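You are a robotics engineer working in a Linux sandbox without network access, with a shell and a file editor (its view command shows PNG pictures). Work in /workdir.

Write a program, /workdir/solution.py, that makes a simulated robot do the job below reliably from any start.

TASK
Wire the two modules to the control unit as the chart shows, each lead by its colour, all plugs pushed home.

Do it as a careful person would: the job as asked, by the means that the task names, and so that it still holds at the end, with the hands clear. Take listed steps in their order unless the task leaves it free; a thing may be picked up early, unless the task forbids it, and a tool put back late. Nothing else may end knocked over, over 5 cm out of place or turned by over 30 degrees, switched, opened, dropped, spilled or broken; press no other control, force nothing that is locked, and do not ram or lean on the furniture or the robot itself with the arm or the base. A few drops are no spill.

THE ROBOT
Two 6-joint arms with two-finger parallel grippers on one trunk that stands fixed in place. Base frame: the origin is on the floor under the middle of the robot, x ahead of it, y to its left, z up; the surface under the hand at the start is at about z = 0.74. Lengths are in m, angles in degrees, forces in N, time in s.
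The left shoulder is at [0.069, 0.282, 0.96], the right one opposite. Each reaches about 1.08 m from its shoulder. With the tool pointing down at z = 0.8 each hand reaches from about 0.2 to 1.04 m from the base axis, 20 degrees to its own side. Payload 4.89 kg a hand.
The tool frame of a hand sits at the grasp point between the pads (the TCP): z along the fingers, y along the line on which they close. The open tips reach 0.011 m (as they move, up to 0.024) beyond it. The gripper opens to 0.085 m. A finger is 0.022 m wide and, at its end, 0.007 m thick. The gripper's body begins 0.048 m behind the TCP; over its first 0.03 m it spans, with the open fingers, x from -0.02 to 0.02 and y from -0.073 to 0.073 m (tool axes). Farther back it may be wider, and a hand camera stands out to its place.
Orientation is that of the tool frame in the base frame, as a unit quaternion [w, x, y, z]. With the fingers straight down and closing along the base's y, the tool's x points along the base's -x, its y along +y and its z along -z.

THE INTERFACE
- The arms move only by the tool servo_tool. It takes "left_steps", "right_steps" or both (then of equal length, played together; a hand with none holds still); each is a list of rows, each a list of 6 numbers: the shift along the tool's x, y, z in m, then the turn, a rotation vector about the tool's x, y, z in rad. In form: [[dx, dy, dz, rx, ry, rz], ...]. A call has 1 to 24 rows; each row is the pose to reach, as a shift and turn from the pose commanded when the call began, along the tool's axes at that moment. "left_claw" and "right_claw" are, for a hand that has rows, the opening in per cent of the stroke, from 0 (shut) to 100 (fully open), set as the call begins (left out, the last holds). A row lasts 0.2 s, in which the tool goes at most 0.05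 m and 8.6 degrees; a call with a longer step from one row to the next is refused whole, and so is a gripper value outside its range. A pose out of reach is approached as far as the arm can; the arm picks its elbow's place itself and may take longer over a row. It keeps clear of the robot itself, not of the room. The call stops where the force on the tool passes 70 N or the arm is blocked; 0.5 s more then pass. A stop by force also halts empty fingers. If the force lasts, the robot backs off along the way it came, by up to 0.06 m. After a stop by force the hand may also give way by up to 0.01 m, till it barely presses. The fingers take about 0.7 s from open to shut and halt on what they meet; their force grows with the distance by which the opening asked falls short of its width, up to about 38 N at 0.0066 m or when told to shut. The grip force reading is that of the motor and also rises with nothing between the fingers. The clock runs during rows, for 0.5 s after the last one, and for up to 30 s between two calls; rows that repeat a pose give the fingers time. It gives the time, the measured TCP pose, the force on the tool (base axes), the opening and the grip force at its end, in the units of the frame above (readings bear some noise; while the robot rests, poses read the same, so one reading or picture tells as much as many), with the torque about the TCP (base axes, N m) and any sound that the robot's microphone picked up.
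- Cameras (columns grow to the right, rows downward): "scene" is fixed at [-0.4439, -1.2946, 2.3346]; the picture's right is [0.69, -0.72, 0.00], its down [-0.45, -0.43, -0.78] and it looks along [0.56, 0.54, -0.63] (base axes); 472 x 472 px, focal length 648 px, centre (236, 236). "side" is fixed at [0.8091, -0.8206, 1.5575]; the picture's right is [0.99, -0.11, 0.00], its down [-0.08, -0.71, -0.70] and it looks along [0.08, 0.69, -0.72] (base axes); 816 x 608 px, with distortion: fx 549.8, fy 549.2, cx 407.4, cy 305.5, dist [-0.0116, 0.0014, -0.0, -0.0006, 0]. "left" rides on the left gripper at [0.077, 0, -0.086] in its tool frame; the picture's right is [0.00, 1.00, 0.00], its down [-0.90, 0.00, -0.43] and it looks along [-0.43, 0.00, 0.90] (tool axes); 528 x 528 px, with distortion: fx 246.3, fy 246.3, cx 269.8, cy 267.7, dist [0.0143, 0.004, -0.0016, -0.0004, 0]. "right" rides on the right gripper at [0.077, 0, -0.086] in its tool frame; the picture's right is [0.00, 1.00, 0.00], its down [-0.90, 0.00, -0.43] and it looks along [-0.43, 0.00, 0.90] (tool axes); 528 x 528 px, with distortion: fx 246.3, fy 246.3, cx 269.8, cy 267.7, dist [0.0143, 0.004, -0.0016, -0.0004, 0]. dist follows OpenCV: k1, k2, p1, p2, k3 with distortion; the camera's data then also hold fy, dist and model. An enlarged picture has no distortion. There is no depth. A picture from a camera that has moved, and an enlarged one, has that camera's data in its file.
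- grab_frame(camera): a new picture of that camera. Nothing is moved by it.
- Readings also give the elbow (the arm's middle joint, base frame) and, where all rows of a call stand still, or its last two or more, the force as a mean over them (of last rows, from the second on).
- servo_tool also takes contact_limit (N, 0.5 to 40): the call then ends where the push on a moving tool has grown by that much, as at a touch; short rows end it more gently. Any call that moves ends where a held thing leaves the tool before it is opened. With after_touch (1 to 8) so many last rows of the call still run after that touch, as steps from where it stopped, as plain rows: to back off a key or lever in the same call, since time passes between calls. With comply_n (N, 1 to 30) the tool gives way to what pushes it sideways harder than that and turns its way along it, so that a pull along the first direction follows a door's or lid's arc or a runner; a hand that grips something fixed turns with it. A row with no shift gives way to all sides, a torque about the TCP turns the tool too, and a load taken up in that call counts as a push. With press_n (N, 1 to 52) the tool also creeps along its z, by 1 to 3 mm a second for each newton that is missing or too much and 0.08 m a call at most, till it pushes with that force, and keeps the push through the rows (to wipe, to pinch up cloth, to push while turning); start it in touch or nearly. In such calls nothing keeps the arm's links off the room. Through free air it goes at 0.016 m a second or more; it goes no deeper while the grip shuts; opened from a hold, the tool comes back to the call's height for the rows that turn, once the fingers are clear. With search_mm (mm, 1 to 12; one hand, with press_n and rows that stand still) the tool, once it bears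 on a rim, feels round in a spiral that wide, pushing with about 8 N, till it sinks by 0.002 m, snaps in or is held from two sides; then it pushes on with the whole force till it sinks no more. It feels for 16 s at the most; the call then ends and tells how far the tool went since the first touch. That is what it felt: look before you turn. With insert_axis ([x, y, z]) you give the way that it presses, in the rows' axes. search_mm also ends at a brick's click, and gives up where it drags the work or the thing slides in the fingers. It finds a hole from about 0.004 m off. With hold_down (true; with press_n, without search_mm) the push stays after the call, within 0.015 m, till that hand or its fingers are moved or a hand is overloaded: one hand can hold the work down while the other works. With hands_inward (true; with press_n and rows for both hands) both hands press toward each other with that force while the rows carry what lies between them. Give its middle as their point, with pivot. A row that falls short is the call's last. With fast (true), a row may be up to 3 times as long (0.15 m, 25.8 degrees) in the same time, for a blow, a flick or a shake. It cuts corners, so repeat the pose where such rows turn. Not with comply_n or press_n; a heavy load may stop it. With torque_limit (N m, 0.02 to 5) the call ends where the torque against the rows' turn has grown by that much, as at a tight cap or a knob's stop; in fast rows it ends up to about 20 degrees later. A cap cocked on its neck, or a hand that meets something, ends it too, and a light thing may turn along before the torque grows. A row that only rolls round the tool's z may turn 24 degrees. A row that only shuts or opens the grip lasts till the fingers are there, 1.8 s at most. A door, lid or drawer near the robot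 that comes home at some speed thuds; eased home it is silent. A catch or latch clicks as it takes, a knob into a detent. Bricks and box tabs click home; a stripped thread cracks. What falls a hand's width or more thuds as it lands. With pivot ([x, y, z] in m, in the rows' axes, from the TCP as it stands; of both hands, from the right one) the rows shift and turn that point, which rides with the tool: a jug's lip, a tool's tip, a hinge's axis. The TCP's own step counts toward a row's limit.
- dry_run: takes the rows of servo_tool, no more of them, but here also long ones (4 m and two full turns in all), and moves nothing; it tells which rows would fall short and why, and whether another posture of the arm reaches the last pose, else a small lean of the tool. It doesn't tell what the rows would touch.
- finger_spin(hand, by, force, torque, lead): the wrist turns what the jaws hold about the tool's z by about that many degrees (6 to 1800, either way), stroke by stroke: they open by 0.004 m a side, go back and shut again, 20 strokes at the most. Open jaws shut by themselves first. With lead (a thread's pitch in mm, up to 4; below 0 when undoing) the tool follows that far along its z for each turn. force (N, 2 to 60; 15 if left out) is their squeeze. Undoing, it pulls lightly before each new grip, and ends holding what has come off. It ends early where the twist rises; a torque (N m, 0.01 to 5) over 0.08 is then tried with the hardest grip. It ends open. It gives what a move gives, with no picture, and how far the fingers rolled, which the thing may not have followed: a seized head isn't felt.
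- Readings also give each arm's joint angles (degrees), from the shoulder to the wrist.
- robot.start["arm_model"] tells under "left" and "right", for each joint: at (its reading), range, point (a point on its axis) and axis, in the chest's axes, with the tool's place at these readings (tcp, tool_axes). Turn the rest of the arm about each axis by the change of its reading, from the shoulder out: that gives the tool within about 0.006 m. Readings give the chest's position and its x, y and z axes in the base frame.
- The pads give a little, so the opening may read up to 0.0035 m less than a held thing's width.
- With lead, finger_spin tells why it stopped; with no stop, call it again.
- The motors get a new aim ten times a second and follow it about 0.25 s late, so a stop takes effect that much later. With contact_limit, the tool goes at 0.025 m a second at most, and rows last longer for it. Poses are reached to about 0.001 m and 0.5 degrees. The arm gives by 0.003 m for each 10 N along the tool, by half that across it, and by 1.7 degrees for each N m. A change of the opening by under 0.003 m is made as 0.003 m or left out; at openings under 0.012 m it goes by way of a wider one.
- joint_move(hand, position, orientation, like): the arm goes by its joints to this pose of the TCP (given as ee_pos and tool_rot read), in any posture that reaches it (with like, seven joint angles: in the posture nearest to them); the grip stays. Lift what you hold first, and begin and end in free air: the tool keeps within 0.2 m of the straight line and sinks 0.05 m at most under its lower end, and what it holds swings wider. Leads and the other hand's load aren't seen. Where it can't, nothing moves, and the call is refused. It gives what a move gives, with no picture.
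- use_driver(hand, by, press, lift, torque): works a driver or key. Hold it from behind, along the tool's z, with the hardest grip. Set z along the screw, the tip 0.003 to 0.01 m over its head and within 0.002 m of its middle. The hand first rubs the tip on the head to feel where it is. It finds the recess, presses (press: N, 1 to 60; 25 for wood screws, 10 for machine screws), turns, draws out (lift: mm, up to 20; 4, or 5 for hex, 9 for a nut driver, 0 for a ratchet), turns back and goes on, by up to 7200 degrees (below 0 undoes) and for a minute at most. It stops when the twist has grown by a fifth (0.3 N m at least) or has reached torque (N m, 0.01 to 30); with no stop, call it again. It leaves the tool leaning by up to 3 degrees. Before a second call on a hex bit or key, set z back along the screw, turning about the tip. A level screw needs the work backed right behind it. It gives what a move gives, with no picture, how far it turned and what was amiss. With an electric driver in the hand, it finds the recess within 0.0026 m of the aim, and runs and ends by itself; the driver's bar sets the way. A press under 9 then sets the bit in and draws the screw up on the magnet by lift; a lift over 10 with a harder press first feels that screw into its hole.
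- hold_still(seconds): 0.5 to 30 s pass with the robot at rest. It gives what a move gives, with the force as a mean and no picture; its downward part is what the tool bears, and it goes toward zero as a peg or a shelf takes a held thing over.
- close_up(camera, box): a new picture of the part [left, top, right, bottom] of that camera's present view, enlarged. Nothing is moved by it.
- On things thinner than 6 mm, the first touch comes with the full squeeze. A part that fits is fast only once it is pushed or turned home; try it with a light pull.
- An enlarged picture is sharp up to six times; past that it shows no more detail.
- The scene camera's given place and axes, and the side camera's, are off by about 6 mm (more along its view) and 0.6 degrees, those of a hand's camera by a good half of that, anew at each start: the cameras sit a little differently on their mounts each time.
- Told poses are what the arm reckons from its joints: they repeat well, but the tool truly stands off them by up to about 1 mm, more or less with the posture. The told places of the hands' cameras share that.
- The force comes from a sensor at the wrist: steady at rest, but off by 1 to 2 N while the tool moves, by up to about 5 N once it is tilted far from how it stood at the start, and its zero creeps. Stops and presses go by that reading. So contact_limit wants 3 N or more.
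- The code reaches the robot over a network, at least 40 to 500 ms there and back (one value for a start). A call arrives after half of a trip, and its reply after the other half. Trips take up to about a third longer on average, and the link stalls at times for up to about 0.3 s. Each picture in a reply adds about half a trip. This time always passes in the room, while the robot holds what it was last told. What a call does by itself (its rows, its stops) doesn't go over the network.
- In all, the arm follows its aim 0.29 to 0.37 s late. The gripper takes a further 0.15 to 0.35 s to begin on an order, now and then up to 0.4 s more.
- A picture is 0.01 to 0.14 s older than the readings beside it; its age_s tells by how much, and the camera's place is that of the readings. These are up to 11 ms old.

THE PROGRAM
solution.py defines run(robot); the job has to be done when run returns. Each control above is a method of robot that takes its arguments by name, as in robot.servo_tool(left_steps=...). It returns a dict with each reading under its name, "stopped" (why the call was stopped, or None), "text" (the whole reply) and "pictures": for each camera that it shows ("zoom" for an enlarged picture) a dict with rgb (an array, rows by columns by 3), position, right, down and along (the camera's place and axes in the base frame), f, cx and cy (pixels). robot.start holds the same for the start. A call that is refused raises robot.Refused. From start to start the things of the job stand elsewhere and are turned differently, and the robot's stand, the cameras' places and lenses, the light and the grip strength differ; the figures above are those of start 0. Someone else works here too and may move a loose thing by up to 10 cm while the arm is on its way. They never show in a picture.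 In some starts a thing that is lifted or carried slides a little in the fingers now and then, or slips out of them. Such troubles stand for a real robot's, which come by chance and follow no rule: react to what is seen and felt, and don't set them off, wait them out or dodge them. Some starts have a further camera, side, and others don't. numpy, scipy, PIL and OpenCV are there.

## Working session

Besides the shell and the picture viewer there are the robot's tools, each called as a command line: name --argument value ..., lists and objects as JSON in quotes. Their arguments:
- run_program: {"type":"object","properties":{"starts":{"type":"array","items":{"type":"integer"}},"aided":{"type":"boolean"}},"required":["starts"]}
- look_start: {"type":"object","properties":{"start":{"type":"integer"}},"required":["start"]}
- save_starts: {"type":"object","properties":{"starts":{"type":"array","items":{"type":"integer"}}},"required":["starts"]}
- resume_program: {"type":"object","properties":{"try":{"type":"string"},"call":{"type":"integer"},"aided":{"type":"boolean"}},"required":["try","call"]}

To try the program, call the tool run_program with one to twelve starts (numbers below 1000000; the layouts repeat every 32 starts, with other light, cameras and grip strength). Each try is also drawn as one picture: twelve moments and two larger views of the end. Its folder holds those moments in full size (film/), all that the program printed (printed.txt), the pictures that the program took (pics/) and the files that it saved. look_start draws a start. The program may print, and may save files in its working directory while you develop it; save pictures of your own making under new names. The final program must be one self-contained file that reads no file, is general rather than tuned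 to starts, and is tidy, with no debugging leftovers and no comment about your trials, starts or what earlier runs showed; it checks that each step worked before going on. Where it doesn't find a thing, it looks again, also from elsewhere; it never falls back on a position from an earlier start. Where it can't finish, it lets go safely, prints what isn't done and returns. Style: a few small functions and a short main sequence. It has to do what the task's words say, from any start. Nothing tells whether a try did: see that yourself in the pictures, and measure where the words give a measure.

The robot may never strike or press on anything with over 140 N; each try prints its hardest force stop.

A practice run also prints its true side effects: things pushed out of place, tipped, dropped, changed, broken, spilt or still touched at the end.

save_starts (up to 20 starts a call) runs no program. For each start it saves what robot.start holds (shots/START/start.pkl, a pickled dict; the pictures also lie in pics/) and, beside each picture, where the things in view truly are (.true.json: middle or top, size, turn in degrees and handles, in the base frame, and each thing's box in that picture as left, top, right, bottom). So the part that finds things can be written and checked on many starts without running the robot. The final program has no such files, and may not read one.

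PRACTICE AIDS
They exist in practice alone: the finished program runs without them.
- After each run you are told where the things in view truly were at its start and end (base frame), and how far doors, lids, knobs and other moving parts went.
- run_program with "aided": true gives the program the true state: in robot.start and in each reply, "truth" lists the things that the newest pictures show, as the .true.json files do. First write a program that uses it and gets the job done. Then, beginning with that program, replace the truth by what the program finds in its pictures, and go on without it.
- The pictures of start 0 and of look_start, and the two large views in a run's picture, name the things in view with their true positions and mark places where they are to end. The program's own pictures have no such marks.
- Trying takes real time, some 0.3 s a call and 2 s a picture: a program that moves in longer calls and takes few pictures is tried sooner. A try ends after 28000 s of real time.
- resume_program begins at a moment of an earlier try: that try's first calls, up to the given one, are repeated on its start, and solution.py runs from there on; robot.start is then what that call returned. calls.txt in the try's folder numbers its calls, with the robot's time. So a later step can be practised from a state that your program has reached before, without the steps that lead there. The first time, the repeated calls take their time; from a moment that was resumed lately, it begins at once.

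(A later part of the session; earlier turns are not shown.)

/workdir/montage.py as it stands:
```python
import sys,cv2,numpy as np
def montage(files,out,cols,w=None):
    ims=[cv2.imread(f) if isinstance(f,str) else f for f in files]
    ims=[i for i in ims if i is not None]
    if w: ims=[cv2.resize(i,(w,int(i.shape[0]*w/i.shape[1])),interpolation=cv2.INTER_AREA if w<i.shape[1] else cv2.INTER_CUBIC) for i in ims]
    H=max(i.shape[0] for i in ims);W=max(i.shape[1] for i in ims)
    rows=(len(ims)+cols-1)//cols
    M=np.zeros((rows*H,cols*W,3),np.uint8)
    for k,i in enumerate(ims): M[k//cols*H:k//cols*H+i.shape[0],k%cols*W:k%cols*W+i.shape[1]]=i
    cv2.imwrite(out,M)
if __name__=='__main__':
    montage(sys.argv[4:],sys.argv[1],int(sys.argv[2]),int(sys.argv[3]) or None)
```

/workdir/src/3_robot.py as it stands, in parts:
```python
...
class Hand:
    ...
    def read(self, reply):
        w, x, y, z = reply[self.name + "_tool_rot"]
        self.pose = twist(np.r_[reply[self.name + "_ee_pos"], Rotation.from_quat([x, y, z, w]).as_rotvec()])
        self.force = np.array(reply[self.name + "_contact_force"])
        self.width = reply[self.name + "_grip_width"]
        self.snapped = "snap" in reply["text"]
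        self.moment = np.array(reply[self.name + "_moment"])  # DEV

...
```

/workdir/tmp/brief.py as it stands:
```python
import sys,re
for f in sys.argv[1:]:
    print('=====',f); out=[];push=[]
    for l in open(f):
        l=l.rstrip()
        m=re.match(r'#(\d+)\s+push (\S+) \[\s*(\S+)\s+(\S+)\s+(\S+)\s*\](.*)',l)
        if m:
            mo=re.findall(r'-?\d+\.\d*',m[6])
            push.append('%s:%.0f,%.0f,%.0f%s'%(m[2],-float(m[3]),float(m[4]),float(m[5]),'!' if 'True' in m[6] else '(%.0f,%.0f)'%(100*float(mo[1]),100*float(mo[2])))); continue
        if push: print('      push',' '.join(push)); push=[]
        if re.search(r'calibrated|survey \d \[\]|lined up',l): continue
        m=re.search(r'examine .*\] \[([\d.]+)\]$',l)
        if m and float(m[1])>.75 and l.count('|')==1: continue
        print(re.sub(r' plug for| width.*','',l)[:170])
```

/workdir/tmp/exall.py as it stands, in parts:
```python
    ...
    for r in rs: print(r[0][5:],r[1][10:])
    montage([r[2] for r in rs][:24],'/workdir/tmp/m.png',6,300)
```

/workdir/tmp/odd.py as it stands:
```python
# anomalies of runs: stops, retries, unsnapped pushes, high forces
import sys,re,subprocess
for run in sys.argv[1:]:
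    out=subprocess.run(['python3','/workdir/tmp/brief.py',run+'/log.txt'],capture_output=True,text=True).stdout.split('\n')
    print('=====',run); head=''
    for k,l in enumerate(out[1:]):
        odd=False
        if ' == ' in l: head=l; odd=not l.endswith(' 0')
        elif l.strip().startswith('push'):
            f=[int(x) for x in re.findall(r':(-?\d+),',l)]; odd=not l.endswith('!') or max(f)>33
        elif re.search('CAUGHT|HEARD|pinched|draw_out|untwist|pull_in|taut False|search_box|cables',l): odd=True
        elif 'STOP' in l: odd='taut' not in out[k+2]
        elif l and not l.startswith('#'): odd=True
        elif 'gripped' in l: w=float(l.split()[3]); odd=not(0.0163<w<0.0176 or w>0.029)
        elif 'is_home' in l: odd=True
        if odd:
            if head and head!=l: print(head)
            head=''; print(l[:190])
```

```bash
cd /workdir; python3 tmp/odd.py runs/018_start{19,96,97,98,99,100,101,102,103,104,105} | cut -c1-170
```

```text
===== runs/018_start19
#64 == connect red unit + 0
#103   is_home red unit + [0.2 0.1 -0.3|-0 -0 0] 0.95 true <-0.1 0.7 -0.0 tilt 90>
#103 == connect red A + 0
#112   gripped left 0.0181 off [-0.1 -0.3 -0.4|-0 -0 0] [ 0.7 -0.6  2. ] yaw 0 tilt 15 tips 7.4
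#127   is_home red A + [-0.3 0.3 0.0|-0 0 -4] 0.95 true <-0.3 0.6 -0.3 tilt 90>
#129 == connect black unit - 0
#139    STOP right stopped in row 2 (right hand): the force on the tool changed [0.6 0.3 0.7]
#139    CAUGHT right [0.6 0.3 0.7] 2 3
#171   is_home black unit - [0.2 0.1 -0.4|-0 -0 0] 0.5 true <-0.2 -0.1 -0.3 tilt 90>
#171 == connect black B - 0
#197   is_home black B - [0.2 0.4 -0.3|-1 0 -0] 0.57 true <-1.0 0.5 0.6 tilt 87>
#197 == connect orange A - 0
#221   is_home orange A - [-0.5 0.1 0.7|0 0 0] 0.97 true <-0.1 0.5 -0.2 tilt 90>
#251 == connect blue B IN 0
#265   is_home blue B IN [-0.4 -0.1 0.0|0 0 -0] 0.97 true <-0.4 -0.4 -0.5 tilt 91>
#265 == connect blue A OUT 0
      push 6.4:8,2,2(-8,-3) 3.8:10,2,2(-8,-5) 3.6:18,1,4(-12,-2) 2.6:25,2,2(-27,-4) 2.5:35,2,4(-49,0) -2.0:28,2,2(-19,-3) -2.3:37,3,3(-44,2) -5.7:37,2,1!
#287   is_home blue A OUT [-0.0 -0.1 0.3|-0 1 -0] 0.95 true <0.2 -0.2 1.1 tilt 89>
#311 == connect blue unit LINK 0
#326   is_home blue unit LINK [-0.3 0.3 0.2|0 0 0] 0.93 true <0.2 0.9 -0.3 tilt 90>
#326 == connect blue A IN 0
#342   is_home blue A IN [-0.8 -0.1 0.5|0 1 0] 0.97 true <-0.2 -0.6 -0.2 tilt 89>
#342 == connect orange B + 0
#366   is_home orange B + [-0.5 0.1 0.7|-0 1 -0] 0.97 true <-0.4 0.5 -0.3 tilt 90>
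#366 == connect blue A IN 0
#368   is_home blue A IN [-1.0 -0.2 0.4|0 1 0] 0.97 true <-0.4 -0.5 -0.2 tilt 90>
#368 == connect blue A OUT 0
#370   is_home blue A OUT [-0.4 -0.2 0.3|0 1 -0] 0.95 true <0.3 -0.4 -0.1 tilt 90>
#370 == connect red A + 0
#373   is_home red A + [-0.6 -0.3 0.3|1 0 -4] 0.95 true <-0.5 -0.4 -0.2 tilt 90>
#373 == connect orange A - 0
#375   is_home orange A - [-0.6 0.1 0.7|0 0 0] 0.97 true <0.3 0.6 -0.0 tilt 90>
#375 == connect red unit + 0
#377   is_home red unit + [0.0 0.3 -0.2|-1 0 1] 0.97 true <-0.3 1.1 -0.2 tilt 90>
#377 == connect blue unit LINK 0
#380   is_home blue unit LINK [-0.4 0.2 0.2|-0 -0 -0] 0.97 true <0.2 1.0 -0.4 tilt 90>
#380 == connect black unit - 0
#382   is_home black unit - [0.0 -0.4 -0.6|1 -0 -0] 0.5 true <-0.3 0.2 -0.3 tilt 90>
#382 == connect blue B IN 0
#384   is_home blue B IN [-0.3 0.2 0.1|-1 0 -0] 0.97 true <-0.5 0.4 -0.5 tilt 90>
#384 == connect orange B + 0
#386   is_home orange B + [-0.5 0.1 0.7|-0 0 -0] 0.97 true <-0.3 0.4 -0.4 tilt 90>
#386 == connect black B - 0
#388   is_home black B - [-0.3 1.2 -0.4|-3 0 0] 0.44 true <-1.5 1.5 -0.2 tilt 90>
===== runs/018_start96
#101 == connect red unit + 0
#139   is_home red unit + [-0.1 -0.1 0.1|0 0 -0] 0.95 true <-0.4 0.1 -0.2 tilt 89>
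#139 == connect red A + 0
#164   is_home red A + [-0.4 0.1 0.6|-0 1 -0] 0.97 true <-1.1 -0.2 1.1 tilt 88>
#166 == connect black unit - 0
#203   is_home black unit - [-0.0 0.1 -0.0|-0 1 0] 0.53 true <-0.7 0.0 -0.1 tilt 89>
#203 == connect black B - 0
#217    STOP right stopped in row 2 (right hand): the force on the tool changed [0.7 0.3 0.5]
#244   is_home black B - [0.1 0.3 0.1|-0 0 0] 0.55 true <-0.5 -0.0 0.8 tilt 88>
#244 == connect orange A - 0
#270   is_home orange A - [-0.5 0.1 0.8|0 1 0] 0.97 true <-0.5 -0.4 -0.3 tilt 89>
#270 == take_first_blue_lead blue A OUT 0
#288   cables {blue: 0, red: 0, orange: 0, black: 9}
#298 == connect blue B IN 0
#314   is_home blue B IN [0.0 0.1 0.1|-0 1 0] 0.97 true <0.1 0.0 -0.4 tilt 90>
#314 == connect blue A OUT 0
#332   is_home blue A OUT [-0.3 -0.2 0.5|0 1 -0] 0.97 true <0.1 -0.3 0.9 tilt 88>
#354 == connect blue unit LINK 0
#368   is_home blue unit LINK [-0.9 0.1 -0.1|0 -0 -0] 0.97 true <-0.9 -0.3 -0.5 tilt 90>
#368 == connect blue A IN 0
#383   is_home blue A IN [-0.2 -0.2 0.2|0 1 0] 0.97 true <0.8 -0.5 -0.3 tilt 90>
#383 == connect orange B + 0
#406   is_home orange B + [-0.3 0.1 0.4|-0 1 0] 0.97 true <0.3 -0.2 -0.3 tilt 89>
#406 == connect blue A IN 0
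#408   is_home blue A IN [-0.3 -0.2 0.2|-0 1 0] 0.97 true <0.7 -0.7 -0.3 tilt 90>
#408 == connect blue A OUT 0
#410   is_home blue A OUT [-0.7 -0.5 0.4|1 1 -0] 0.97 true <-0.0 -0.7 0.3 tilt 90>
#410 == connect red A + 0
#413   is_home red A + [-0.8 -0.5 0.5|2 1 -0] 0.97 true <-1.2 -0.8 0.5 tilt 90>
#413 == connect orange A - 0
#415   is_home orange A - [-0.7 -0.0 0.7|0 0 0] 0.97 true <-0.5 -0.5 0.3 tilt 90>
#415 == connect red unit + 0
#417   is_home red unit + [-0.4 0.4 -0.2|-1 0 0] 0.97 true <-0.7 0.2 0.2 tilt 91>
#417 == connect blue unit LINK 0
#420   is_home blue unit LINK [-1.0 0.1 0.1|0 -0 0] 0.93 true <-0.7 -0.1 -0.1 tilt 91>
#420 == connect black unit - 0
#422   is_home black unit - [0.0 -0.5 -0.5|1 1 -0] 0.6 true <-0.4 -1.1 0.5 tilt 90>
#422 == connect blue B IN 0
#424   is_home blue B IN [-0.0 0.2 0.0|-0 1 0] 0.97 true <0.2 -0.1 0.6 tilt 90>
#424 == connect orange B + 0
#426   is_home orange B + [-0.3 0.1 0.4|-0 1 0] 0.97 true <0.4 -0.2 -0.2 tilt 89>
#426 == connect black B - 0
#428   is_home black B - [-0.2 1.1 -0.3|-3 -0 0] 0.55 true <-0.9 0.7 0.2 tilt 90>
===== runs/018_start97
#49 == connect red unit + 0
#86   is_home red unit + [0.0 0.1 -0.1|-0 1 -0] 0.97 true <0.2 -0.0 -0.2 tilt 89>
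#86 == connect red A + 0
#112   is_home red A + [-0.3 0.1 0.2|-0 1 -0] 0.97 true <-0.1 0.0 -0.1 tilt 90>
#114 == connect black unit - 0
#154   is_home black unit - [0.1 0.2 -0.1|0 0 -0] 0.5 true <0.2 1.2 -0.0 tilt 89>
#154 == connect black B - 0
#178   is_home black B - [0.2 0.2 -0.2|-0 0 0] 0.57 true <0.1 1.0 -0.4 tilt 89>
#178 == connect orange A - 0
#202   is_home orange A - [-0.7 0.1 0.7|0 -0 -0] 0.97 true <0.2 -0.1 -0.2 tilt 90>
#233 == connect blue B IN 0
#248   is_home blue B IN [-0.0 0.1 0.2|0 1 -0] 0.95 true <0.9 0.9 -0.4 tilt 89>
#248 == connect blue A OUT 0
#268   is_home blue A OUT [-0.4 0.1 0.6|-0 1 -0] 0.95 true <0.1 -0.1 0.9 tilt 88>
#290 == connect blue unit LINK 0
#305   is_home blue unit LINK [-0.0 0.2 0.1|-0 0 -0] 0.92 true <-0.0 2.1 -0.2 tilt 90>
#305 == connect blue A IN 0
#323   is_home blue A IN [-0.3 0.1 0.6|-0 1 0] 0.97 true <0.4 -0.1 0.8 tilt 88>
#323 == connect orange B + 0
#348   is_home orange B + [-0.2 0.1 0.2|0 0 -0] 0.97 true <0.1 1.4 -0.2 tilt 90>
#348 == connect blue A IN 0
#349   is_home blue A IN [-0.5 -0.1 0.3|0 1 0] 0.97 true <0.5 -0.1 -0.2 tilt 90>
#349 == connect blue A OUT 0
#351   is_home blue A OUT [-0.7 -0.2 0.3|0 1 -0] 0.97 true <-0.1 0.1 -0.2 tilt 90>
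#351 == connect red A + 0
#354   is_home red A + [-0.6 -0.1 0.6|1 1 -0] 0.97 true <-0.8 0.1 -0.1 tilt 90>
#354 == connect orange A - 0
#356   is_home orange A - [-0.8 0.0 0.8|0 -0 -0] 0.97 true <-0.0 -0.1 0.0 tilt 90>
#356 == connect red unit + 0
#358   is_home red unit + [-0.2 0.4 -0.2|-1 -0 0] 0.93 true <-0.5 0.5 -0.2 tilt 91>
#358 == connect blue unit LINK 0
#360   is_home blue unit LINK [-0.3 0.3 0.0|-0 0 -0] 0.97 true <-0.2 0.6 -0.1 tilt 90>
#360 == connect black unit - 0
#363   is_home black unit - [-0.1 -0.3 -0.4|2 0 -0] 0.57 true <-0.6 1.0 -0.0 tilt 90>
#363 == connect blue B IN 0
#365   is_home blue B IN [-0.2 0.3 -0.0|-0 0 0] 0.95 true <0.8 1.9 -0.4 tilt 90>
#365 == connect orange B + 0
#367   is_home orange B + [-0.3 0.1 0.3|-0 0 -0] 0.97 true <0.1 0.7 -0.2 tilt 90>
#367 == connect black B - 0
#369   is_home black B - [0.1 0.7 -0.4|-1 0 1] 0.57 true <0.1 2.2 -0.1 tilt 90>
===== runs/018_start98
#69 == connect red unit + 0
#80    STOP left stopped in row 2 (left hand): the force on the tool changed  [0.2 0.8 0.9]
      push 5.1:2,2,-2(10,-4) 3.5:6,2,-0(4,-3) 2.1:14,3,1(7,-8) 0.6:18,4,2(7,-9) 0.2:25,3,1(-10,-10) 0.1:33,4,3(-3,-12) -2.9:32,1,1(-21,-10) -4.8:35,1,1!
#114   is_home red unit + [0.5 0.1 -0.1|-0 2 -0] 0.95 true <-0.2 -0.6 1.2 tilt 86>
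#114 == connect red A + 0
#152   is_home red A + [-0.2 0.2 0.1|-0 0 -3] 0.97 true <0.2 -0.3 0.5 tilt 90>
#154 == connect black unit - 0
#193   is_home black unit - [-0.0 -0.0 -0.4|0 1 -0] 0.6 true <-0.1 -0.1 -0.1 tilt 90>
#193 == connect black B - 0
#217   is_home black B - [-0.0 0.5 -0.2|-1 0 0] 0.57 true <-0.0 0.9 -0.0 tilt 89>
#217 == connect orange A - 0
#241   is_home orange A - [-0.9 0.1 1.2|-0 1 -0] 0.97 true <-0.5 -0.4 0.8 tilt 89>
#272 == connect blue B IN 0
#288   is_home blue B IN [-0.1 0.1 0.3|-0 1 -0] 0.97 true <0.8 0.0 -0.2 tilt 90>
#288 == connect blue A OUT 0
#309   is_home blue A OUT [-0.3 -0.1 0.6|-0 1 -0] 0.97 true <0.3 -0.2 1.1 tilt 88>
#331 == connect blue unit LINK 0
the right arm fell short of its goal
#343    STOP right stopped in row 2 (right hand): the force on the tool changed [ 1.   0.4 -0.1]
#346 == connect blue unit LINK 1
#374   is_home blue unit LINK [-0.2 0.3 0.4|-0 1 -0] 0.97 true <-0.1 1.0 0.9 tilt 88>
#374 == connect blue A IN 0
#391   is_home blue A IN [-0.3 0.0 -0.1|-0 0 -0] 0.97 true <0.8 -0.1 -1.3 tilt 91>
#391 == connect orange B + 0
#415   is_home orange B + [-0.4 0.1 0.5|-0 1 -0] 0.97 true <0.0 -0.0 -0.2 tilt 90>
#415 == connect blue A IN 0
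#417   is_home blue A IN [-0.2 -0.1 -0.1|-0 0 -0] 0.97 true <0.8 -0.3 -0.2 tilt 91>
#417 == connect blue A OUT 0
#419   is_home blue A OUT [-0.5 -0.1 0.2|-0 1 -0] 0.97 true <-0.0 -0.2 0.2 tilt 90>
#419 == connect red A + 0
#422   is_home red A + [-0.4 0.2 0.3|-0 0 -3] 0.97 true <0.1 -0.1 0.6 tilt 90>
#422 == connect orange A - 0
#424   is_home orange A - [-1.0 -0.2 0.8|1 0 -0] 0.97 true <-0.4 -0.5 0.5 tilt 90>
#424 == connect red unit + 0
#426   is_home red unit + [-0.2 0.4 -0.5|-1 0 0] 0.97 true <-0.3 0.1 -0.2 tilt 91>
#426 == connect blue unit LINK 0
#428   is_home blue unit LINK [-0.4 0.3 0.2|-0 0 -0] 0.93 true <0.4 -0.3 0.5 tilt 90>
#428 == connect black unit - 0
#431   is_home black unit - [-0.2 -0.5 -0.1|2 0 -0] 0.45 true <0.4 -0.2 -0.3 tilt 90>
#431 == connect blue B IN 0
#433   is_home blue B IN [-0.3 0.2 0.3|-0 1 -0] 0.97 true <0.8 0.3 -0.1 tilt 90>
#433 == connect orange B + 0
#435   is_home orange B + [-0.4 0.1 0.5|-0 0 -1] 0.97 true <0.1 0.3 -0.1 tilt 90>
#435 == connect black B - 0
#437   is_home black B - [-0.2 0.8 -0.2|-3 0 0] 0.42 true <-0.4 1.0 0.2 tilt 90>
===== runs/018_start99
#87 == connect red unit + 0
#124   is_home red unit + [0.0 0.0 -0.1|-0 0 0] 0.97 true <-1.4 -1.1 -0.1 tilt 90>
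#124 == connect red A + 0
#147   is_home red A + [-0.7 0.1 0.2|-0 0 0] 0.97 true <-1.0 -0.9 -0.1 tilt 90>
#149 == connect black unit - 0
#188   is_home black unit - [0.3 0.0 -0.3|-0 0 -0] 0.53 true <-1.3 0.2 -0.2 tilt 89>
#188 == connect black B - 0
#197   gripped right 0.0159 off [-0.3 0.3 -0.6|0 -0 0] [-0.2 -0.9  1.1] yaw 0 tilt 15 tips 7.5
#215   is_home black B - [0.2 0.5 -0.6|1 -0 -1] 0.22 true <-1.1 0.0 0.0 tilt 89>
#217   is_home black B - [0.3 -0.2 -0.6|0 1 -4] 0.42 true <-1.1 0.1 -0.3 tilt 89>
#217 == connect orange A - 0
#243   is_home orange A - [-0.4 0.1 0.5|0 0 0] 0.97 true <-1.0 -1.0 -0.3 tilt 90>
#277 == connect blue B IN 0
#291   is_home blue B IN [-0.2 -0.0 0.2|0 0 -0] 0.97 true <-1.3 -0.1 -0.3 tilt 90>
#291 == connect blue A OUT 0
#307   is_home blue A OUT [-0.1 -0.1 0.2|0 1 0] 0.97 true <-0.5 -1.0 -0.2 tilt 90>
#330 == connect blue unit LINK 0
#344   is_home blue unit LINK [0.0 0.2 -0.0|0 0 -0] 0.93 true <-1.6 -0.0 -0.6 tilt 90>
#344 == connect blue A IN 0
#359   is_home blue A IN [-0.2 -0.1 0.3|0 0 0] 0.97 true <-0.6 -1.1 -0.2 tilt 90>
#359 == connect orange B + 0
#383   is_home orange B + [-0.4 0.0 0.6|0 1 -0] 0.97 true <-1.6 -0.0 -0.2 tilt 89>
#383 == connect blue A IN 0
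#385   is_home blue A IN [-0.2 -0.1 0.2|-0 1 0] 0.97 true <-0.6 -1.2 -0.2 tilt 90>
#385 == connect blue A OUT 0
#387   is_home blue A OUT [-0.3 -0.2 0.2|0 0 -0] 0.95 true <-0.6 -1.0 0.0 tilt 90>
#387 == connect red A + 0
#390   is_home red A + [-1.0 -0.9 0.1|3 -0 -0] 0.97 true <-1.1 -1.8 -0.1 tilt 91>
#390 == connect orange A - 0
#392   is_home orange A - [-0.4 0.0 0.4|0 0 0] 0.97 true <-1.2 -0.9 -0.3 tilt 90>
#392 == connect red unit + 0
#394   is_home red unit + [-0.1 0.3 -0.1|-1 0 0] 0.97 true <-1.5 -1.1 -0.0 tilt 90>
#394 == connect blue unit LINK 0
#397   is_home blue unit LINK [-0.1 0.2 0.0|-0 -0 -0] 0.92 true <-1.6 0.1 -0.4 tilt 90>
#397 == connect black unit - 0
#399   is_home black unit - [0.1 -0.4 -0.4|1 0 -1] 0.45 true <-1.3 0.3 -0.3 tilt 90>
#399 == connect blue B IN 0
#401   is_home blue B IN [-0.1 0.3 0.0|-1 0 -0] 0.95 true <-1.3 0.9 -0.3 tilt 90>
#401 == connect orange B + 0
#403   is_home orange B + [-0.5 0.0 0.7|0 1 -0] 0.97 true <-1.7 0.1 -0.3 tilt 89>
#403 == connect black B - 0
#405   is_home black B - [0.1 0.9 -0.6|-0 -1 -1] 0.28 true <-0.8 1.1 -0.3 tilt 90>
#407   is_home black B - [0.3 0.3 -0.8|-1 0 -4] 0.38 true <-1.0 1.1 -0.2 tilt 90>
===== runs/018_start100
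#68 == connect red unit + 0
#104   is_home red unit + [0.1 0.0 -0.2|-0 -0 0] 0.97 true <0.0 -0.4 -0.2 tilt 90>
#104 == connect red A + 0
#130   is_home red A + [-0.4 0.1 0.1|0 1 -0] 0.93 true <-0.7 0.2 -0.2 tilt 90>
#132 == connect black unit - 0
#169   is_home black unit - [-0.2 -0.1 -0.6|0 0 -0] 0.5 true <-0.7 -0.2 -0.2 tilt 91>
#169 == connect black B - 0
#193   is_home black B - [0.2 0.2 -0.4|-0 -0 -0] 0.52 true <0.1 0.6 -0.0 tilt 90>
#193 == connect orange A - 0
#219   is_home orange A - [-0.8 -0.0 1.0|0 -0 0] 0.97 true <-0.0 0.0 -0.2 tilt 89>
#248 == connect blue B IN 0
#263   is_home blue B IN [-0.0 -0.1 0.2|-0 1 -0] 0.95 true <-0.2 0.5 -0.4 tilt 90>
#263 == connect blue A OUT 0
#279   is_home blue A OUT [-0.4 -0.0 0.7|-0 1 0] 0.97 true <-0.5 -0.1 -0.2 tilt 89>
#279 == take_both_ends blue A IN 0
#296   cables {blue: 0, red: 0, orange: 0, black: 7}
#302 == connect blue unit LINK 0
#317   is_home blue unit LINK [-0.1 0.2 0.2|-0 -0 -0] 0.95 true <-0.2 -0.3 -0.6 tilt 90>
#317 == connect blue A IN 0
#335   is_home blue A IN [-0.9 -0.2 0.2|-0 0 -0] 0.97 true <-0.8 0.2 -1.2 tilt 92>
#335 == connect orange B + 0
#359   is_home orange B + [-0.5 0.1 0.6|-0 1 0] 0.97 true <0.1 0.5 -0.2 tilt 90>
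#359 == connect blue A IN 0
#361   is_home blue A IN [-0.8 -0.2 0.3|0 0 0] 0.97 true <-0.7 0.3 -0.5 tilt 91>
#361 == connect blue A OUT 0
#363   is_home blue A OUT [-0.5 -0.3 0.5|1 1 -0] 0.97 true <-0.1 -0.7 -0.4 tilt 90>
#363 == connect red A + 0
#366   is_home red A + [-0.7 -0.2 0.6|1 1 -0] 0.97 true <-1.2 -0.8 -0.4 tilt 90>
#366 == connect orange A - 0
#368   is_home orange A - [-1.0 -0.1 1.0|0 -1 0] 0.97 true <-0.3 0.3 -0.2 tilt 91>
#368 == connect red unit + 0
#370   is_home red unit + [0.0 0.1 -0.3|-0 -1 1] 0.97 true <-0.3 0.6 -0.2 tilt 90>
#370 == connect blue unit LINK 0
#373   is_home blue unit LINK [-0.3 0.2 0.0|-0 0 0] 0.97 true <-0.6 0.7 -0.1 tilt 90>
#373 == connect black unit - 0
#375   is_home black unit - [-0.1 -0.7 -0.5|3 0 0] 0.5 true <-0.7 -0.3 -0.1 tilt 90>
#375 == connect blue B IN 0
#377   is_home blue B IN [-0.1 0.1 0.1|-0 0 -0] 0.97 true <-0.2 0.4 -0.6 tilt 90>
#377 == connect orange B + 0
#379   is_home orange B + [-0.5 0.1 0.6|-0 1 -0] 0.97 true <0.2 0.4 -0.2 tilt 90>
#379 == connect black B - 0
#381   is_home black B - [0.1 0.4 -0.5|-1 -0 -0] 0.48 true <0.2 0.6 -0.2 tilt 90>
===== runs/018_start101
#49 == connect red unit + 0
#86   is_home red unit + [-0.0 0.0 -0.2|-0 0 0] 0.97 true <-0.2 0.6 -0.2 tilt 90>
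#86 == connect red A + 0
#109   is_home red A + [-0.4 0.1 0.3|-0 1 0] 0.97 true <-0.6 1.0 -0.1 tilt 90>
#111 == connect black unit - 0
#151   is_home black unit - [0.0 0.2 -0.2|-0 0 -0] 0.53 true <-0.2 0.7 -0.1 tilt 90>
#151 == connect black B - 0
#175   is_home black B - [0.2 0.3 -0.1|0 0 -0] 0.55 true <0.1 -0.6 -0.3 tilt 89>
#175 == connect orange A - 0
#200   is_home orange A - [-0.7 0.1 0.8|0 0 0] 0.97 true <-0.4 1.1 -0.2 tilt 90>
#233 == connect blue B IN 0
#250   is_home blue B IN [-0.2 0.2 0.5|-0 1 -0] 0.97 true <0.3 0.3 0.5 tilt 88>
#250 == connect blue A OUT 0
#266   is_home blue A OUT [-0.3 -0.1 0.4|-0 1 -0] 0.97 true <0.4 -0.1 -0.3 tilt 90>
#291 == connect blue unit LINK 0
#306   is_home blue unit LINK [-0.4 0.2 -0.3|-0 0 0] 0.95 true <0.5 0.6 -1.2 tilt 91>
#306 == connect blue A IN 0
#321   is_home blue A IN [-0.7 -0.1 0.4|-0 0 -0] 0.97 true <-0.7 0.1 -0.2 tilt 91>
#321 == connect orange B + 0
#344   is_home orange B + [-0.3 0.1 0.4|-0 1 -0] 0.95 true <-0.3 0.5 -0.1 tilt 90>
#344 == connect blue A IN 0
#346   is_home blue A IN [-0.7 -0.2 0.4|0 0 -0] 0.97 true <-0.6 -0.2 -0.1 tilt 91>
#346 == connect blue A OUT 0
#348   is_home blue A OUT [-0.5 -0.1 0.5|0 1 -0] 0.97 true <0.2 -0.1 -0.0 tilt 90>
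#348 == connect red A + 0
#351   is_home red A + [-0.6 -0.1 0.5|1 1 0] 0.97 true <-0.4 -0.1 -0.1 tilt 90>
#351 == connect orange A - 0
#353   is_home orange A - [-0.8 0.1 0.9|0 0 0] 0.97 true <-0.5 0.7 -0.1 tilt 90>
#353 == connect red unit + 0
#355   is_home red unit + [-0.1 0.1 -0.1|-0 -0 0] 0.95 true <-0.5 0.9 -0.2 tilt 90>
#355 == connect blue unit LINK 0
#358   is_home blue unit LINK [-0.4 0.2 -0.0|0 0 0] 0.93 true <0.6 0.2 -0.2 tilt 91>
#358 == connect black unit - 0
#360   is_home black unit - [-0.2 -0.2 -0.1|1 0 -0] 0.5 true <-0.2 -0.5 0.0 tilt 90>
#360 == connect blue B IN 0
#362   is_home blue B IN [-0.3 0.3 0.1|-1 0 0] 0.97 true <0.3 0.4 -0.5 tilt 90>
#362 == connect orange B + 0
#364   is_home orange B + [-0.3 0.1 0.4|-0 0 -0] 0.97 true <-0.5 0.3 -0.2 tilt 90>
#364 == connect black B - 0
#366   is_home black B - [-0.0 0.7 -0.3|-1 0 0] 0.57 true <0.2 0.2 -0.2 tilt 90>
===== runs/018_start102
#86 == connect red unit + 0
#126   is_home red unit + [0.2 0.0 -0.1|-0 -0 -1] 0.95 true <0.1 0.8 -0.2 tilt 89>
#126 == connect red A + 0
#151   is_home red A + [-0.2 0.1 0.3|0 1 0] 0.97 true <-0.3 1.1 0.8 tilt 88>
#153 == connect black unit - 0
#191   is_home black unit - [0.5 0.0 -0.7|-0 0 -0] 0.53 true <-1.1 1.5 -0.5 tilt 89>
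#191 == connect black B - 0
#216   is_home black B - [0.5 0.1 -0.5|0 -0 -0] 0.48 true <-0.4 1.3 0.5 tilt 88>
#216 == connect orange A - 0
#241   is_home orange A - [-0.9 0.2 1.1|0 0 0] 0.97 true <-0.3 0.9 -0.4 tilt 90>
#272 == connect blue B IN 0
      push 5.6:6,0,3(-2,-5) 4.3:13,-2,5(-3,-3) 3.6:19,-1,4(-7,-3) 2.2:24,-1,4(-7,-5) 2.2:31,-1,4(-8,-6) 2.0:39,0,5(-13,-6) -1.8:36,-1,2!
#290   is_home blue B IN [-0.3 0.1 0.6|0 1 0] 0.97 true <0.1 1.5 0.4 tilt 89>
#290 == connect blue A OUT 0
#308   is_home blue A OUT [-0.3 -0.1 0.3|-0 1 0] 0.97 true <0.2 1.0 -0.1 tilt 90>
#308 == take_both_ends blue A IN 0
#325   cables {blue: 0, red: 1, orange: 0, black: 24}
#345 == connect blue unit LINK 0
#361   is_home blue unit LINK [-0.2 0.2 0.1|0 0 0] 0.97 true <-0.5 1.6 -0.6 tilt 90>
#361 == connect blue A IN 0
#377   is_home blue A IN [-0.4 -0.2 0.2|-0 1 -0] 0.97 true <0.1 0.8 -0.3 tilt 90>
#377 == connect orange B + 0
#399   is_home orange B + [-0.5 0.1 0.7|-0 1 -0] 0.97 true <-0.6 1.2 -0.4 tilt 90>
#399 == connect blue A IN 0
#400   is_home blue A IN [-0.3 -0.2 0.2|-0 1 -0] 0.97 true <0.2 0.9 -0.4 tilt 91>
#400 == connect blue A OUT 0
#402   is_home blue A OUT [-0.3 -0.1 0.4|0 1 -0] 0.95 true <0.4 0.9 -0.5 tilt 90>
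#402 == connect red A + 0
#405   is_home red A + [-0.8 -0.1 0.2|1 0 -0] 0.97 true <-0.3 1.0 -0.4 tilt 91>
#405 == connect orange A - 0
#407   is_home orange A - [-0.8 0.2 0.8|-0 -0 0] 0.97 true <-0.4 0.8 -0.3 tilt 90>
#407 == connect red unit + 0
#409   is_home red unit + [-0.1 0.3 -0.2|-1 -0 -0] 0.95 true <0.4 1.0 -0.9 tilt 91>
#409 == connect blue unit LINK 0
#412   is_home blue unit LINK [-0.2 0.2 0.1|0 -0 -0] 0.92 true <-0.5 1.7 -0.4 tilt 90>
#412 == connect black unit - 0
#414   is_home black unit - [0.2 -0.4 -0.6|2 0 -0] 0.52 true <-1.3 0.5 -0.6 tilt 90>
#414 == connect blue B IN 0
#416   is_home blue B IN [-0.4 0.2 0.1|-0 0 0] 0.97 true <0.0 1.6 -0.5 tilt 90>
#416 == connect orange B + 0
#418   is_home orange B + [-0.5 0.1 0.7|-0 0 -0] 0.97 true <-0.5 1.2 -0.7 tilt 90>
#418 == connect black B - 0
#420   is_home black B - [0.4 0.9 -1.0|-2 -0 0] 0.53 true <-0.6 2.0 0.1 tilt 90>
===== runs/018_start103
#27 == move_out blue unit LINK 0
#37    STOP right stopped in row 3 (right hand): the held thing left the tool; [0.3 0.1 0.2]
stopped in row 3 (right hand): the held thing left the tool; the commanded pose is now the measured one
the blue unit LINK slipped out
#39 == move_out blue unit LINK 1
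#57 == move_out blue A OUT 0
#69    STOP left stopped in row 2 (left hand): the force on the tool changed  [-0.2 -0.8  0.6]
#79 == connect red unit + 0
#116   is_home red unit + [0.0 -0.1 -0.1|0 0 0] 0.95 true <-0.4 -1.0 -0.5 tilt 90>
#116 == connect red A + 0
#140   is_home red A + [-0.1 0.1 0.4|-0 2 0] 0.95 true <-1.0 -0.6 1.1 tilt 87>
#142 == connect black unit - 0
#180   is_home black unit - [0.0 0.1 0.1|0 1 0] 0.55 true <-0.8 -1.4 0.5 tilt 89>
#180 == connect black B - 0
#218   is_home black B - [0.4 0.3 -0.6|-0 0 -0] 0.63 true <-0.4 -0.8 0.1 tilt 90>
#218 == connect orange A - 0
#241   is_home orange A - [-0.5 0.1 0.6|-0 0 0] 0.97 true <0.1 -0.7 -0.0 tilt 90>
#275 == connect blue B IN 0
#292   is_home blue B IN [-0.7 0.1 -0.0|0 -0 0] 0.95 true <-0.8 -0.9 -0.7 tilt 92>
#292 == connect blue A OUT 0
#308   is_home blue A OUT [-0.1 -0.1 0.1|0 1 -0] 0.95 true <-0.5 -0.5 -0.2 tilt 90>
#308 == take_both_ends blue A IN 0
#324   cables {blue: 0, red: 0, orange: 0, black: 6}
#329 == connect blue unit LINK 0
#344   is_home blue unit LINK [-0.6 0.1 -0.1|0 -0 0] 0.97 true <0.1 -0.9 -0.4 tilt 92>
#344 == connect blue A IN 0
#361   is_home blue A IN [0.0 0.1 0.0|0 1 -0] 0.97 true <0.9 -0.8 -0.3 tilt 90>
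#361 == connect orange B + 0
#384   is_home orange B + [-0.4 0.1 0.4|-0 1 0] 0.97 true <-0.4 -0.9 0.4 tilt 90>
#384 == connect blue A IN 0
#385   is_home blue A IN [0.0 0.1 -0.1|-0 0 -0] 0.95 true <0.9 -0.8 -0.3 tilt 90>
#385 == connect blue A OUT 0
#387   is_home blue A OUT [-0.3 -0.3 0.1|1 0 -0] 0.95 true <-0.4 -0.9 -0.2 tilt 90>
#387 == connect red A + 0
#390   is_home red A + [-0.8 -0.5 0.1|2 0 0] 0.97 true <-1.2 -1.9 -0.1 tilt 91>
#390 == connect orange A - 0
#392   is_home orange A - [-0.5 0.1 0.5|0 0 0] 0.97 true <0.0 -0.7 -0.1 tilt 90>
#392 == connect red unit + 0
#394   is_home red unit + [-0.1 0.2 -0.2|-1 -0 0] 0.97 true <-0.5 -0.0 -0.2 tilt 91>
#394 == connect blue unit LINK 0
#397   is_home blue unit LINK [-0.5 0.2 -0.1|0 -0 0] 0.93 true <-0.1 -1.3 0.5 tilt 91>
#397 == connect black unit - 0
#399   is_home black unit - [-0.0 -0.6 -0.6|2 0 -0] 0.62 true <-0.9 -1.3 0.5 tilt 90>
#399 == connect blue B IN 0
#401   is_home blue B IN [-0.6 0.3 0.2|-0 0 0] 0.97 true <-0.9 -1.0 0.3 tilt 90>
#401 == connect orange B + 0
#403   is_home orange B + [-0.4 0.1 0.5|-0 1 0] 0.97 true <-0.2 -0.9 0.5 tilt 90>
#403 == connect black B - 0
#405   is_home black B - [-0.0 0.7 -0.3|-1 -0 1] 0.5 true <0.1 0.0 0.2 tilt 90>
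===== runs/018_start104
#47 == connect red unit + 0
#88   is_home red unit + [0.0 -0.4 -0.3|1 -0 -0] 0.97 true <-1.4 0.0 -0.2 tilt 90>
#88 == connect red A + 0
#97   gripped left 0.0177 off [-0.7 -0.2 0.3|-0 -0 0] [ 0.3 -1.5 -0.4] yaw 0 tilt 15 tips 6.8
#111   is_home red A + [-0.6 0.5 0.2|-1 0 -2] 0.97 true <-0.5 -0.0 0.1 tilt 90>
#113 == connect black unit - 0
      push 6.7:11,-2,5(7,-0) 5.3:16,-1,5(1,-2) 2.6:15,-1,5(4,-2) -1.0:15,-2,4(6,-2) -3.9:15,-2,3(4,-3) -6.4:14,-2,3(2,-2)
#152   is_home black unit - [-4.3 1.0 -0.0|-2 -1 -0] 0.63 true <-4.7 0.5 -0.2 tilt 90>
#166   is_home black unit - [-0.1 0.5 -0.1|-1 0 -0] 0.58 true <-0.5 -0.1 -0.1 tilt 90>
#166 == connect black B - 0
#191   is_home black B - [0.0 0.3 0.2|-1 0 -0] 0.53 true <-1.1 0.1 0.8 tilt 88>
#191 == connect orange A - 0
#216   is_home orange A - [-0.7 0.1 1.0|0 1 0] 0.97 true <-0.6 -0.1 -0.2 tilt 89>
#247 == connect blue B IN 0
#262   is_home blue B IN [-0.1 0.1 0.1|-0 1 -0] 0.97 true <0.1 0.1 -0.4 tilt 90>
#262 == connect blue A OUT 0
#279   is_home blue A OUT [-0.3 -0.0 0.5|0 1 -0] 0.97 true <-1.0 -0.4 -0.2 tilt 89>
#304 == connect blue unit LINK 0
#318   is_home blue unit LINK [-0.8 0.3 0.3|-0 1 0] 0.93 true <-0.7 -0.3 0.7 tilt 88>
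#318 == connect blue A IN 0
#334   is_home blue A IN [-0.3 -0.1 0.4|-0 1 0] 0.97 true <-0.8 -0.4 -0.5 tilt 90>
#334 == connect orange B + 0
#357   is_home orange B + [-0.4 0.1 0.5|-0 1 -0] 0.97 true <-1.0 -0.5 -0.2 tilt 90>
#357 == connect blue A IN 0
#359   is_home blue A IN [-0.3 -0.2 0.2|0 1 0] 0.97 true <-0.7 -0.2 -0.4 tilt 90>
#359 == connect blue A OUT 0
#361   is_home blue A OUT [-0.5 -0.3 0.3|1 1 -0] 0.97 true <-0.9 -0.4 -0.2 tilt 90>
#361 == connect red A + 0
#364   is_home red A + [-0.8 -0.2 0.4|1 1 -2] 0.97 true <-0.7 -0.4 -0.2 tilt 91>
#364 == connect orange A - 0
#366   is_home orange A - [-1.0 0.1 0.7|-0 -0 0] 0.97 true <-0.8 0.7 -0.3 tilt 91>
#366 == connect red unit + 0
#368   is_home red unit + [-0.4 0.4 -0.2|-1 -0 0] 0.95 true <-1.5 -0.1 -0.2 tilt 91>
#368 == connect blue unit LINK 0
#371   is_home blue unit LINK [-1.1 -0.4 0.2|1 -0 0] 0.93 true <-0.6 -0.2 -0.2 tilt 90>
#371 == connect black unit - 0
#373   is_home black unit - [-0.1 -0.4 -0.4|2 0 0] 0.55 true <-0.5 -1.1 -0.2 tilt 90>
#373 == connect blue B IN 0
#375   is_home blue B IN [-0.1 0.1 -0.0|-0 0 -0] 0.97 true <0.0 -0.3 -0.3 tilt 90>
#375 == connect orange B + 0
#377   is_home orange B + [-0.4 0.1 0.5|-0 0 -0] 0.95 true <-1.2 -0.9 -0.1 tilt 90>
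#377 == connect black B - 0
#379   is_home black B - [-0.2 1.2 -0.5|-3 0 1] 0.55 true <-1.4 1.4 -0.1 tilt 90>
===== runs/018_start105
#65 == connect red unit + 0
#103   is_home red unit + [0.0 -0.1 -0.1|0 -0 -0] 0.97 true <-0.1 -0.5 -0.2 tilt 90>
#103 == connect red A + 0
#112   gripped left 0.0177 off [0.2 0.0 -0.2|0 -0 0] [-0.5  0.   1.4] yaw 0 tilt 15 tips 7.1
      push 5.2:4,3,3(9,0) 3.7:9,2,3(5,0) 3.2:16,4,3(-0,-2) 2.3:24,3,5(2,-1) 1.9:29,2,4(1,-1) 0.6:34,2,5(-11,-2) -0.4:39,2,4(-16,-5) -4.4:36,-1,2(-15,3)
#132   is_home red A + [-2.9 0.3 0.5|-0 1 0] 0.97 true <-2.7 0.3 1.1 tilt 88>
#143   is_home red A + [-0.3 0.1 0.5|0 1 0] 0.97 true <-1.0 0.4 1.0 tilt 88>
#145 == connect black unit - 0
#186   is_home black unit - [0.2 0.2 -0.6|-0 0 -0] 0.58 true <-0.8 0.6 -0.1 tilt 90>
#186 == connect black B - 0
#210   is_home black B - [0.4 0.1 -0.5|-0 0 -0] 0.58 true <-0.6 -0.0 -0.1 tilt 89>
#210 == connect orange A - 0
#233   is_home orange A - [-0.5 0.1 0.5|-0 0 0] 0.97 true <-0.4 0.3 -0.1 tilt 90>
#233 == take_first_blue_lead blue A OUT 0
#255   cables {blue: 0, red: 0, orange: 0, black: 3}
#278 == connect blue B IN 0
#293   is_home blue B IN [-0.0 0.1 0.1|-0 1 -0] 0.97 true <-0.5 0.1 -0.3 tilt 90>
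#293 == connect blue A OUT 0
#309   is_home blue A OUT [-0.1 -0.1 0.2|0 1 -0] 0.97 true <0.5 -0.6 0.1 tilt 89>
#331 == connect blue unit LINK 0
#345   is_home blue unit LINK [-0.2 0.1 0.2|0 0 0] 0.92 true <-0.5 -0.5 -0.1 tilt 89>
#345 == connect blue A IN 0
#361   is_home blue A IN [-0.0 -0.2 0.1|-0 1 0] 0.97 true <0.1 -0.7 -0.2 tilt 90>
#361 == connect orange B + 0
#365   cables {blue: 0, red: 0, orange: 0, black: 22}
#368    STOP right stopped in row 4 (right hand): the force on the tool changed [-1.3  0.1 -0.6]
#370   gripped right 0.0 off [-4.6 0.3 -16.2|0 0 0] [ 0.  -0.8 -0.5] yaw 0 tilt 15 tips 18.3
#378   pinched 0.0081 [0.4 -0.2 -0.4|0 -0 0]
#381   draw_out orange B + [768.9 -155.4 740.0|-60 0 0] [-0.03 -0.  ] [ 0.757 -0.177]
the fingers didn't close squarely on the orange B +
#384 == connect orange B + 1
#407   is_home orange B + [-0.5 0.1 0.5|-0 0 0] 0.97 true <-0.4 0.1 -0.2 tilt 90>
#407 == connect blue A IN 0
#409   is_home blue A IN [0.0 -0.2 -0.1|-0 1 0] 0.97 true <0.2 -0.6 -0.2 tilt 90>
#409 == connect blue A OUT 0
#411   is_home blue A OUT [-0.3 -0.3 0.1|1 0 -0] 0.97 true <0.2 -0.6 -0.3 tilt 90>
#411 == connect red A + 0
#414   is_home red A + [-0.7 -0.6 0.2|2 0 -0] 0.97 true <-0.9 -0.8 -0.2 tilt 91>
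#414 == connect orange A - 0
#416   is_home orange A - [-0.5 0.1 0.4|0 0 0] 0.97 true <-0.4 -0.1 0.0 tilt 90>
#416 == connect red unit + 0
#418   is_home red unit + [0.0 0.3 -0.2|-1 0 0] 0.97 true <-0.2 -0.2 -0.1 tilt 90>
#418 == connect blue unit LINK 0
#421   is_home blue unit LINK [-0.3 0.4 0.0|-0 0 0] 0.95 true <-1.0 0.2 -0.5 tilt 90>
#421 == connect black unit - 0
#423   is_home black unit - [0.2 -0.3 -0.6|1 0 -1] 0.55 true <-1.0 -0.6 -0.2 tilt 90>
#423 == connect blue B IN 0
#425   is_home blue B IN [-0.2 0.3 0.0|-1 1 -0] 0.95 true <-0.5 0.0 -0.6 tilt 90>
#425 == connect orange B + 0
#427   is_home orange B + [-0.5 0.1 0.5|-0 0 0] 0.97 true <-0.6 -0.2 -0.2 tilt 90>
#427 == connect black B - 0
#429   is_home black B - [-0.4 0.9 -1.0|-2 0 1] 0.57 true <-1.4 1.2 -1.0 tilt 91>
```

```bash
cd /workdir && python3 - <<'EOF'
s=open('tmp/odd.py').read()
s=s.replace("        elif 'is_home' in l: odd=True","        elif 'is_home' in l:\n            m=re.search(r'\\[(-?[0-9.]+) .*\\] ([0-9.]+)',l); odd=float(m.group(1))<-1.5 or float(m.group(2))<0.38")
s=s.replace("taut False|search_box|cables","taut False|search_box")
open('tmp/odd.py','w').write(s)
import sys;sys.path.insert(0,'/workdir')
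from montage import montage
import cv2,glob
fs=[f'runs/018_start99/calls/{n:03d}.jpg' for n in (188,215,217,405,407)]
montage([cv2.imread(f) for f in fs],'tmp/m.png',3,500)
EOF
grep -n -A16 "#331 == connect" runs/018_start98/log.txt | cut -c1-200; grep -h "is_home black" runs/01[2-8]_*/log.txt | awk '{for(i=1;i<=NF;i++) if($i=="true") print $(i-1)}' | sort -n | head -30 | tr '\n' ' '; grep -h "is_home black" runs/01[2-8]_*/log.txt | wc -l
```

```text
158:#331 == connect blue plug for unit LINK 0
159-#333   box unit [-0.1 -0.4 1.1|0 0 0] 0.67
160-#336   hold [3.5 0.5 0.1|-0 -0 1] 0.53 [2.8 0.6 -1.1|-0 -13 1] 0.81 true <4.8 1.1 -3.3 tilt 110> width 0.0171
161-#338   hold [0.1 -0.3 -1.3|-0 -0 0] 0.78 [0.5 -0.3 -2.0|-0 -2 1] 0.89 true <0.8 0.2 -4.1 tilt 97> width 0.0171
162-the right arm fell short of its goal
163-#343    STOP right stopped in row 2 (right hand): the force on the tool changed [ 1.   0.4 -0.1]
164-#346 == connect blue plug for unit LINK 1
165-#349 survey 1 [] {orange: [([734.0 -233.5 747.4|-83 3 2], 0.91)], blue: [([806.4 99.9 747.4|6 1 1], 0.94)]}
166-#351   examine blue plug for unit LINK [805.4 98.7 748.6|6 2 0] [0.97]
167-#353   examine blue plug for unit LINK [805.4 98.8 749.6|6 2 0] [0.93]
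168-#355   gripped right 0.0168 off [0.4 0.1 0.0|-0 0 -0] [1.1 1.1 0. ] yaw 0 tilt 15 tips 1.4
169-#357   box unit [-0.1 -0.3 1.0|0 0 0] 0.65
170-#360   hold [1.2 0.2 0.5|0 -0 -0] 0.67 [3.0 0.3 -1.1|1 -3 -0] 0.78 true <0.6 -0.0 -0.1 tilt 89> width 0.0171
171-#362   hold [0.1 0.2 0.5|0 0 -0] 0.78 true <-1.4 0.5 1.4 tilt 86> width 0.0171
172-#365     push 4.7 [-3.6  0.3  1.4] [ 0.08 -0.08  0.04]
173-#366     push 4.0 [-9.2 -1.   1. ] [ 0.1  -0.21  0.02]
174-#367     push 2.9 [-15.9  -2.8   1.4] [ 0.16 -0.15 -0.01]
0.07 0.08 0.08 0.09 0.09 0.11 0.15 0.2 0.22 0.25 0.25 0.25 0.28 0.28 0.28 0.3 0.33 0.35 0.36 0.38 0.38 0.41 0.42 0.42 0.42 0.43 0.44 0.44 0.44 0.45 236
```

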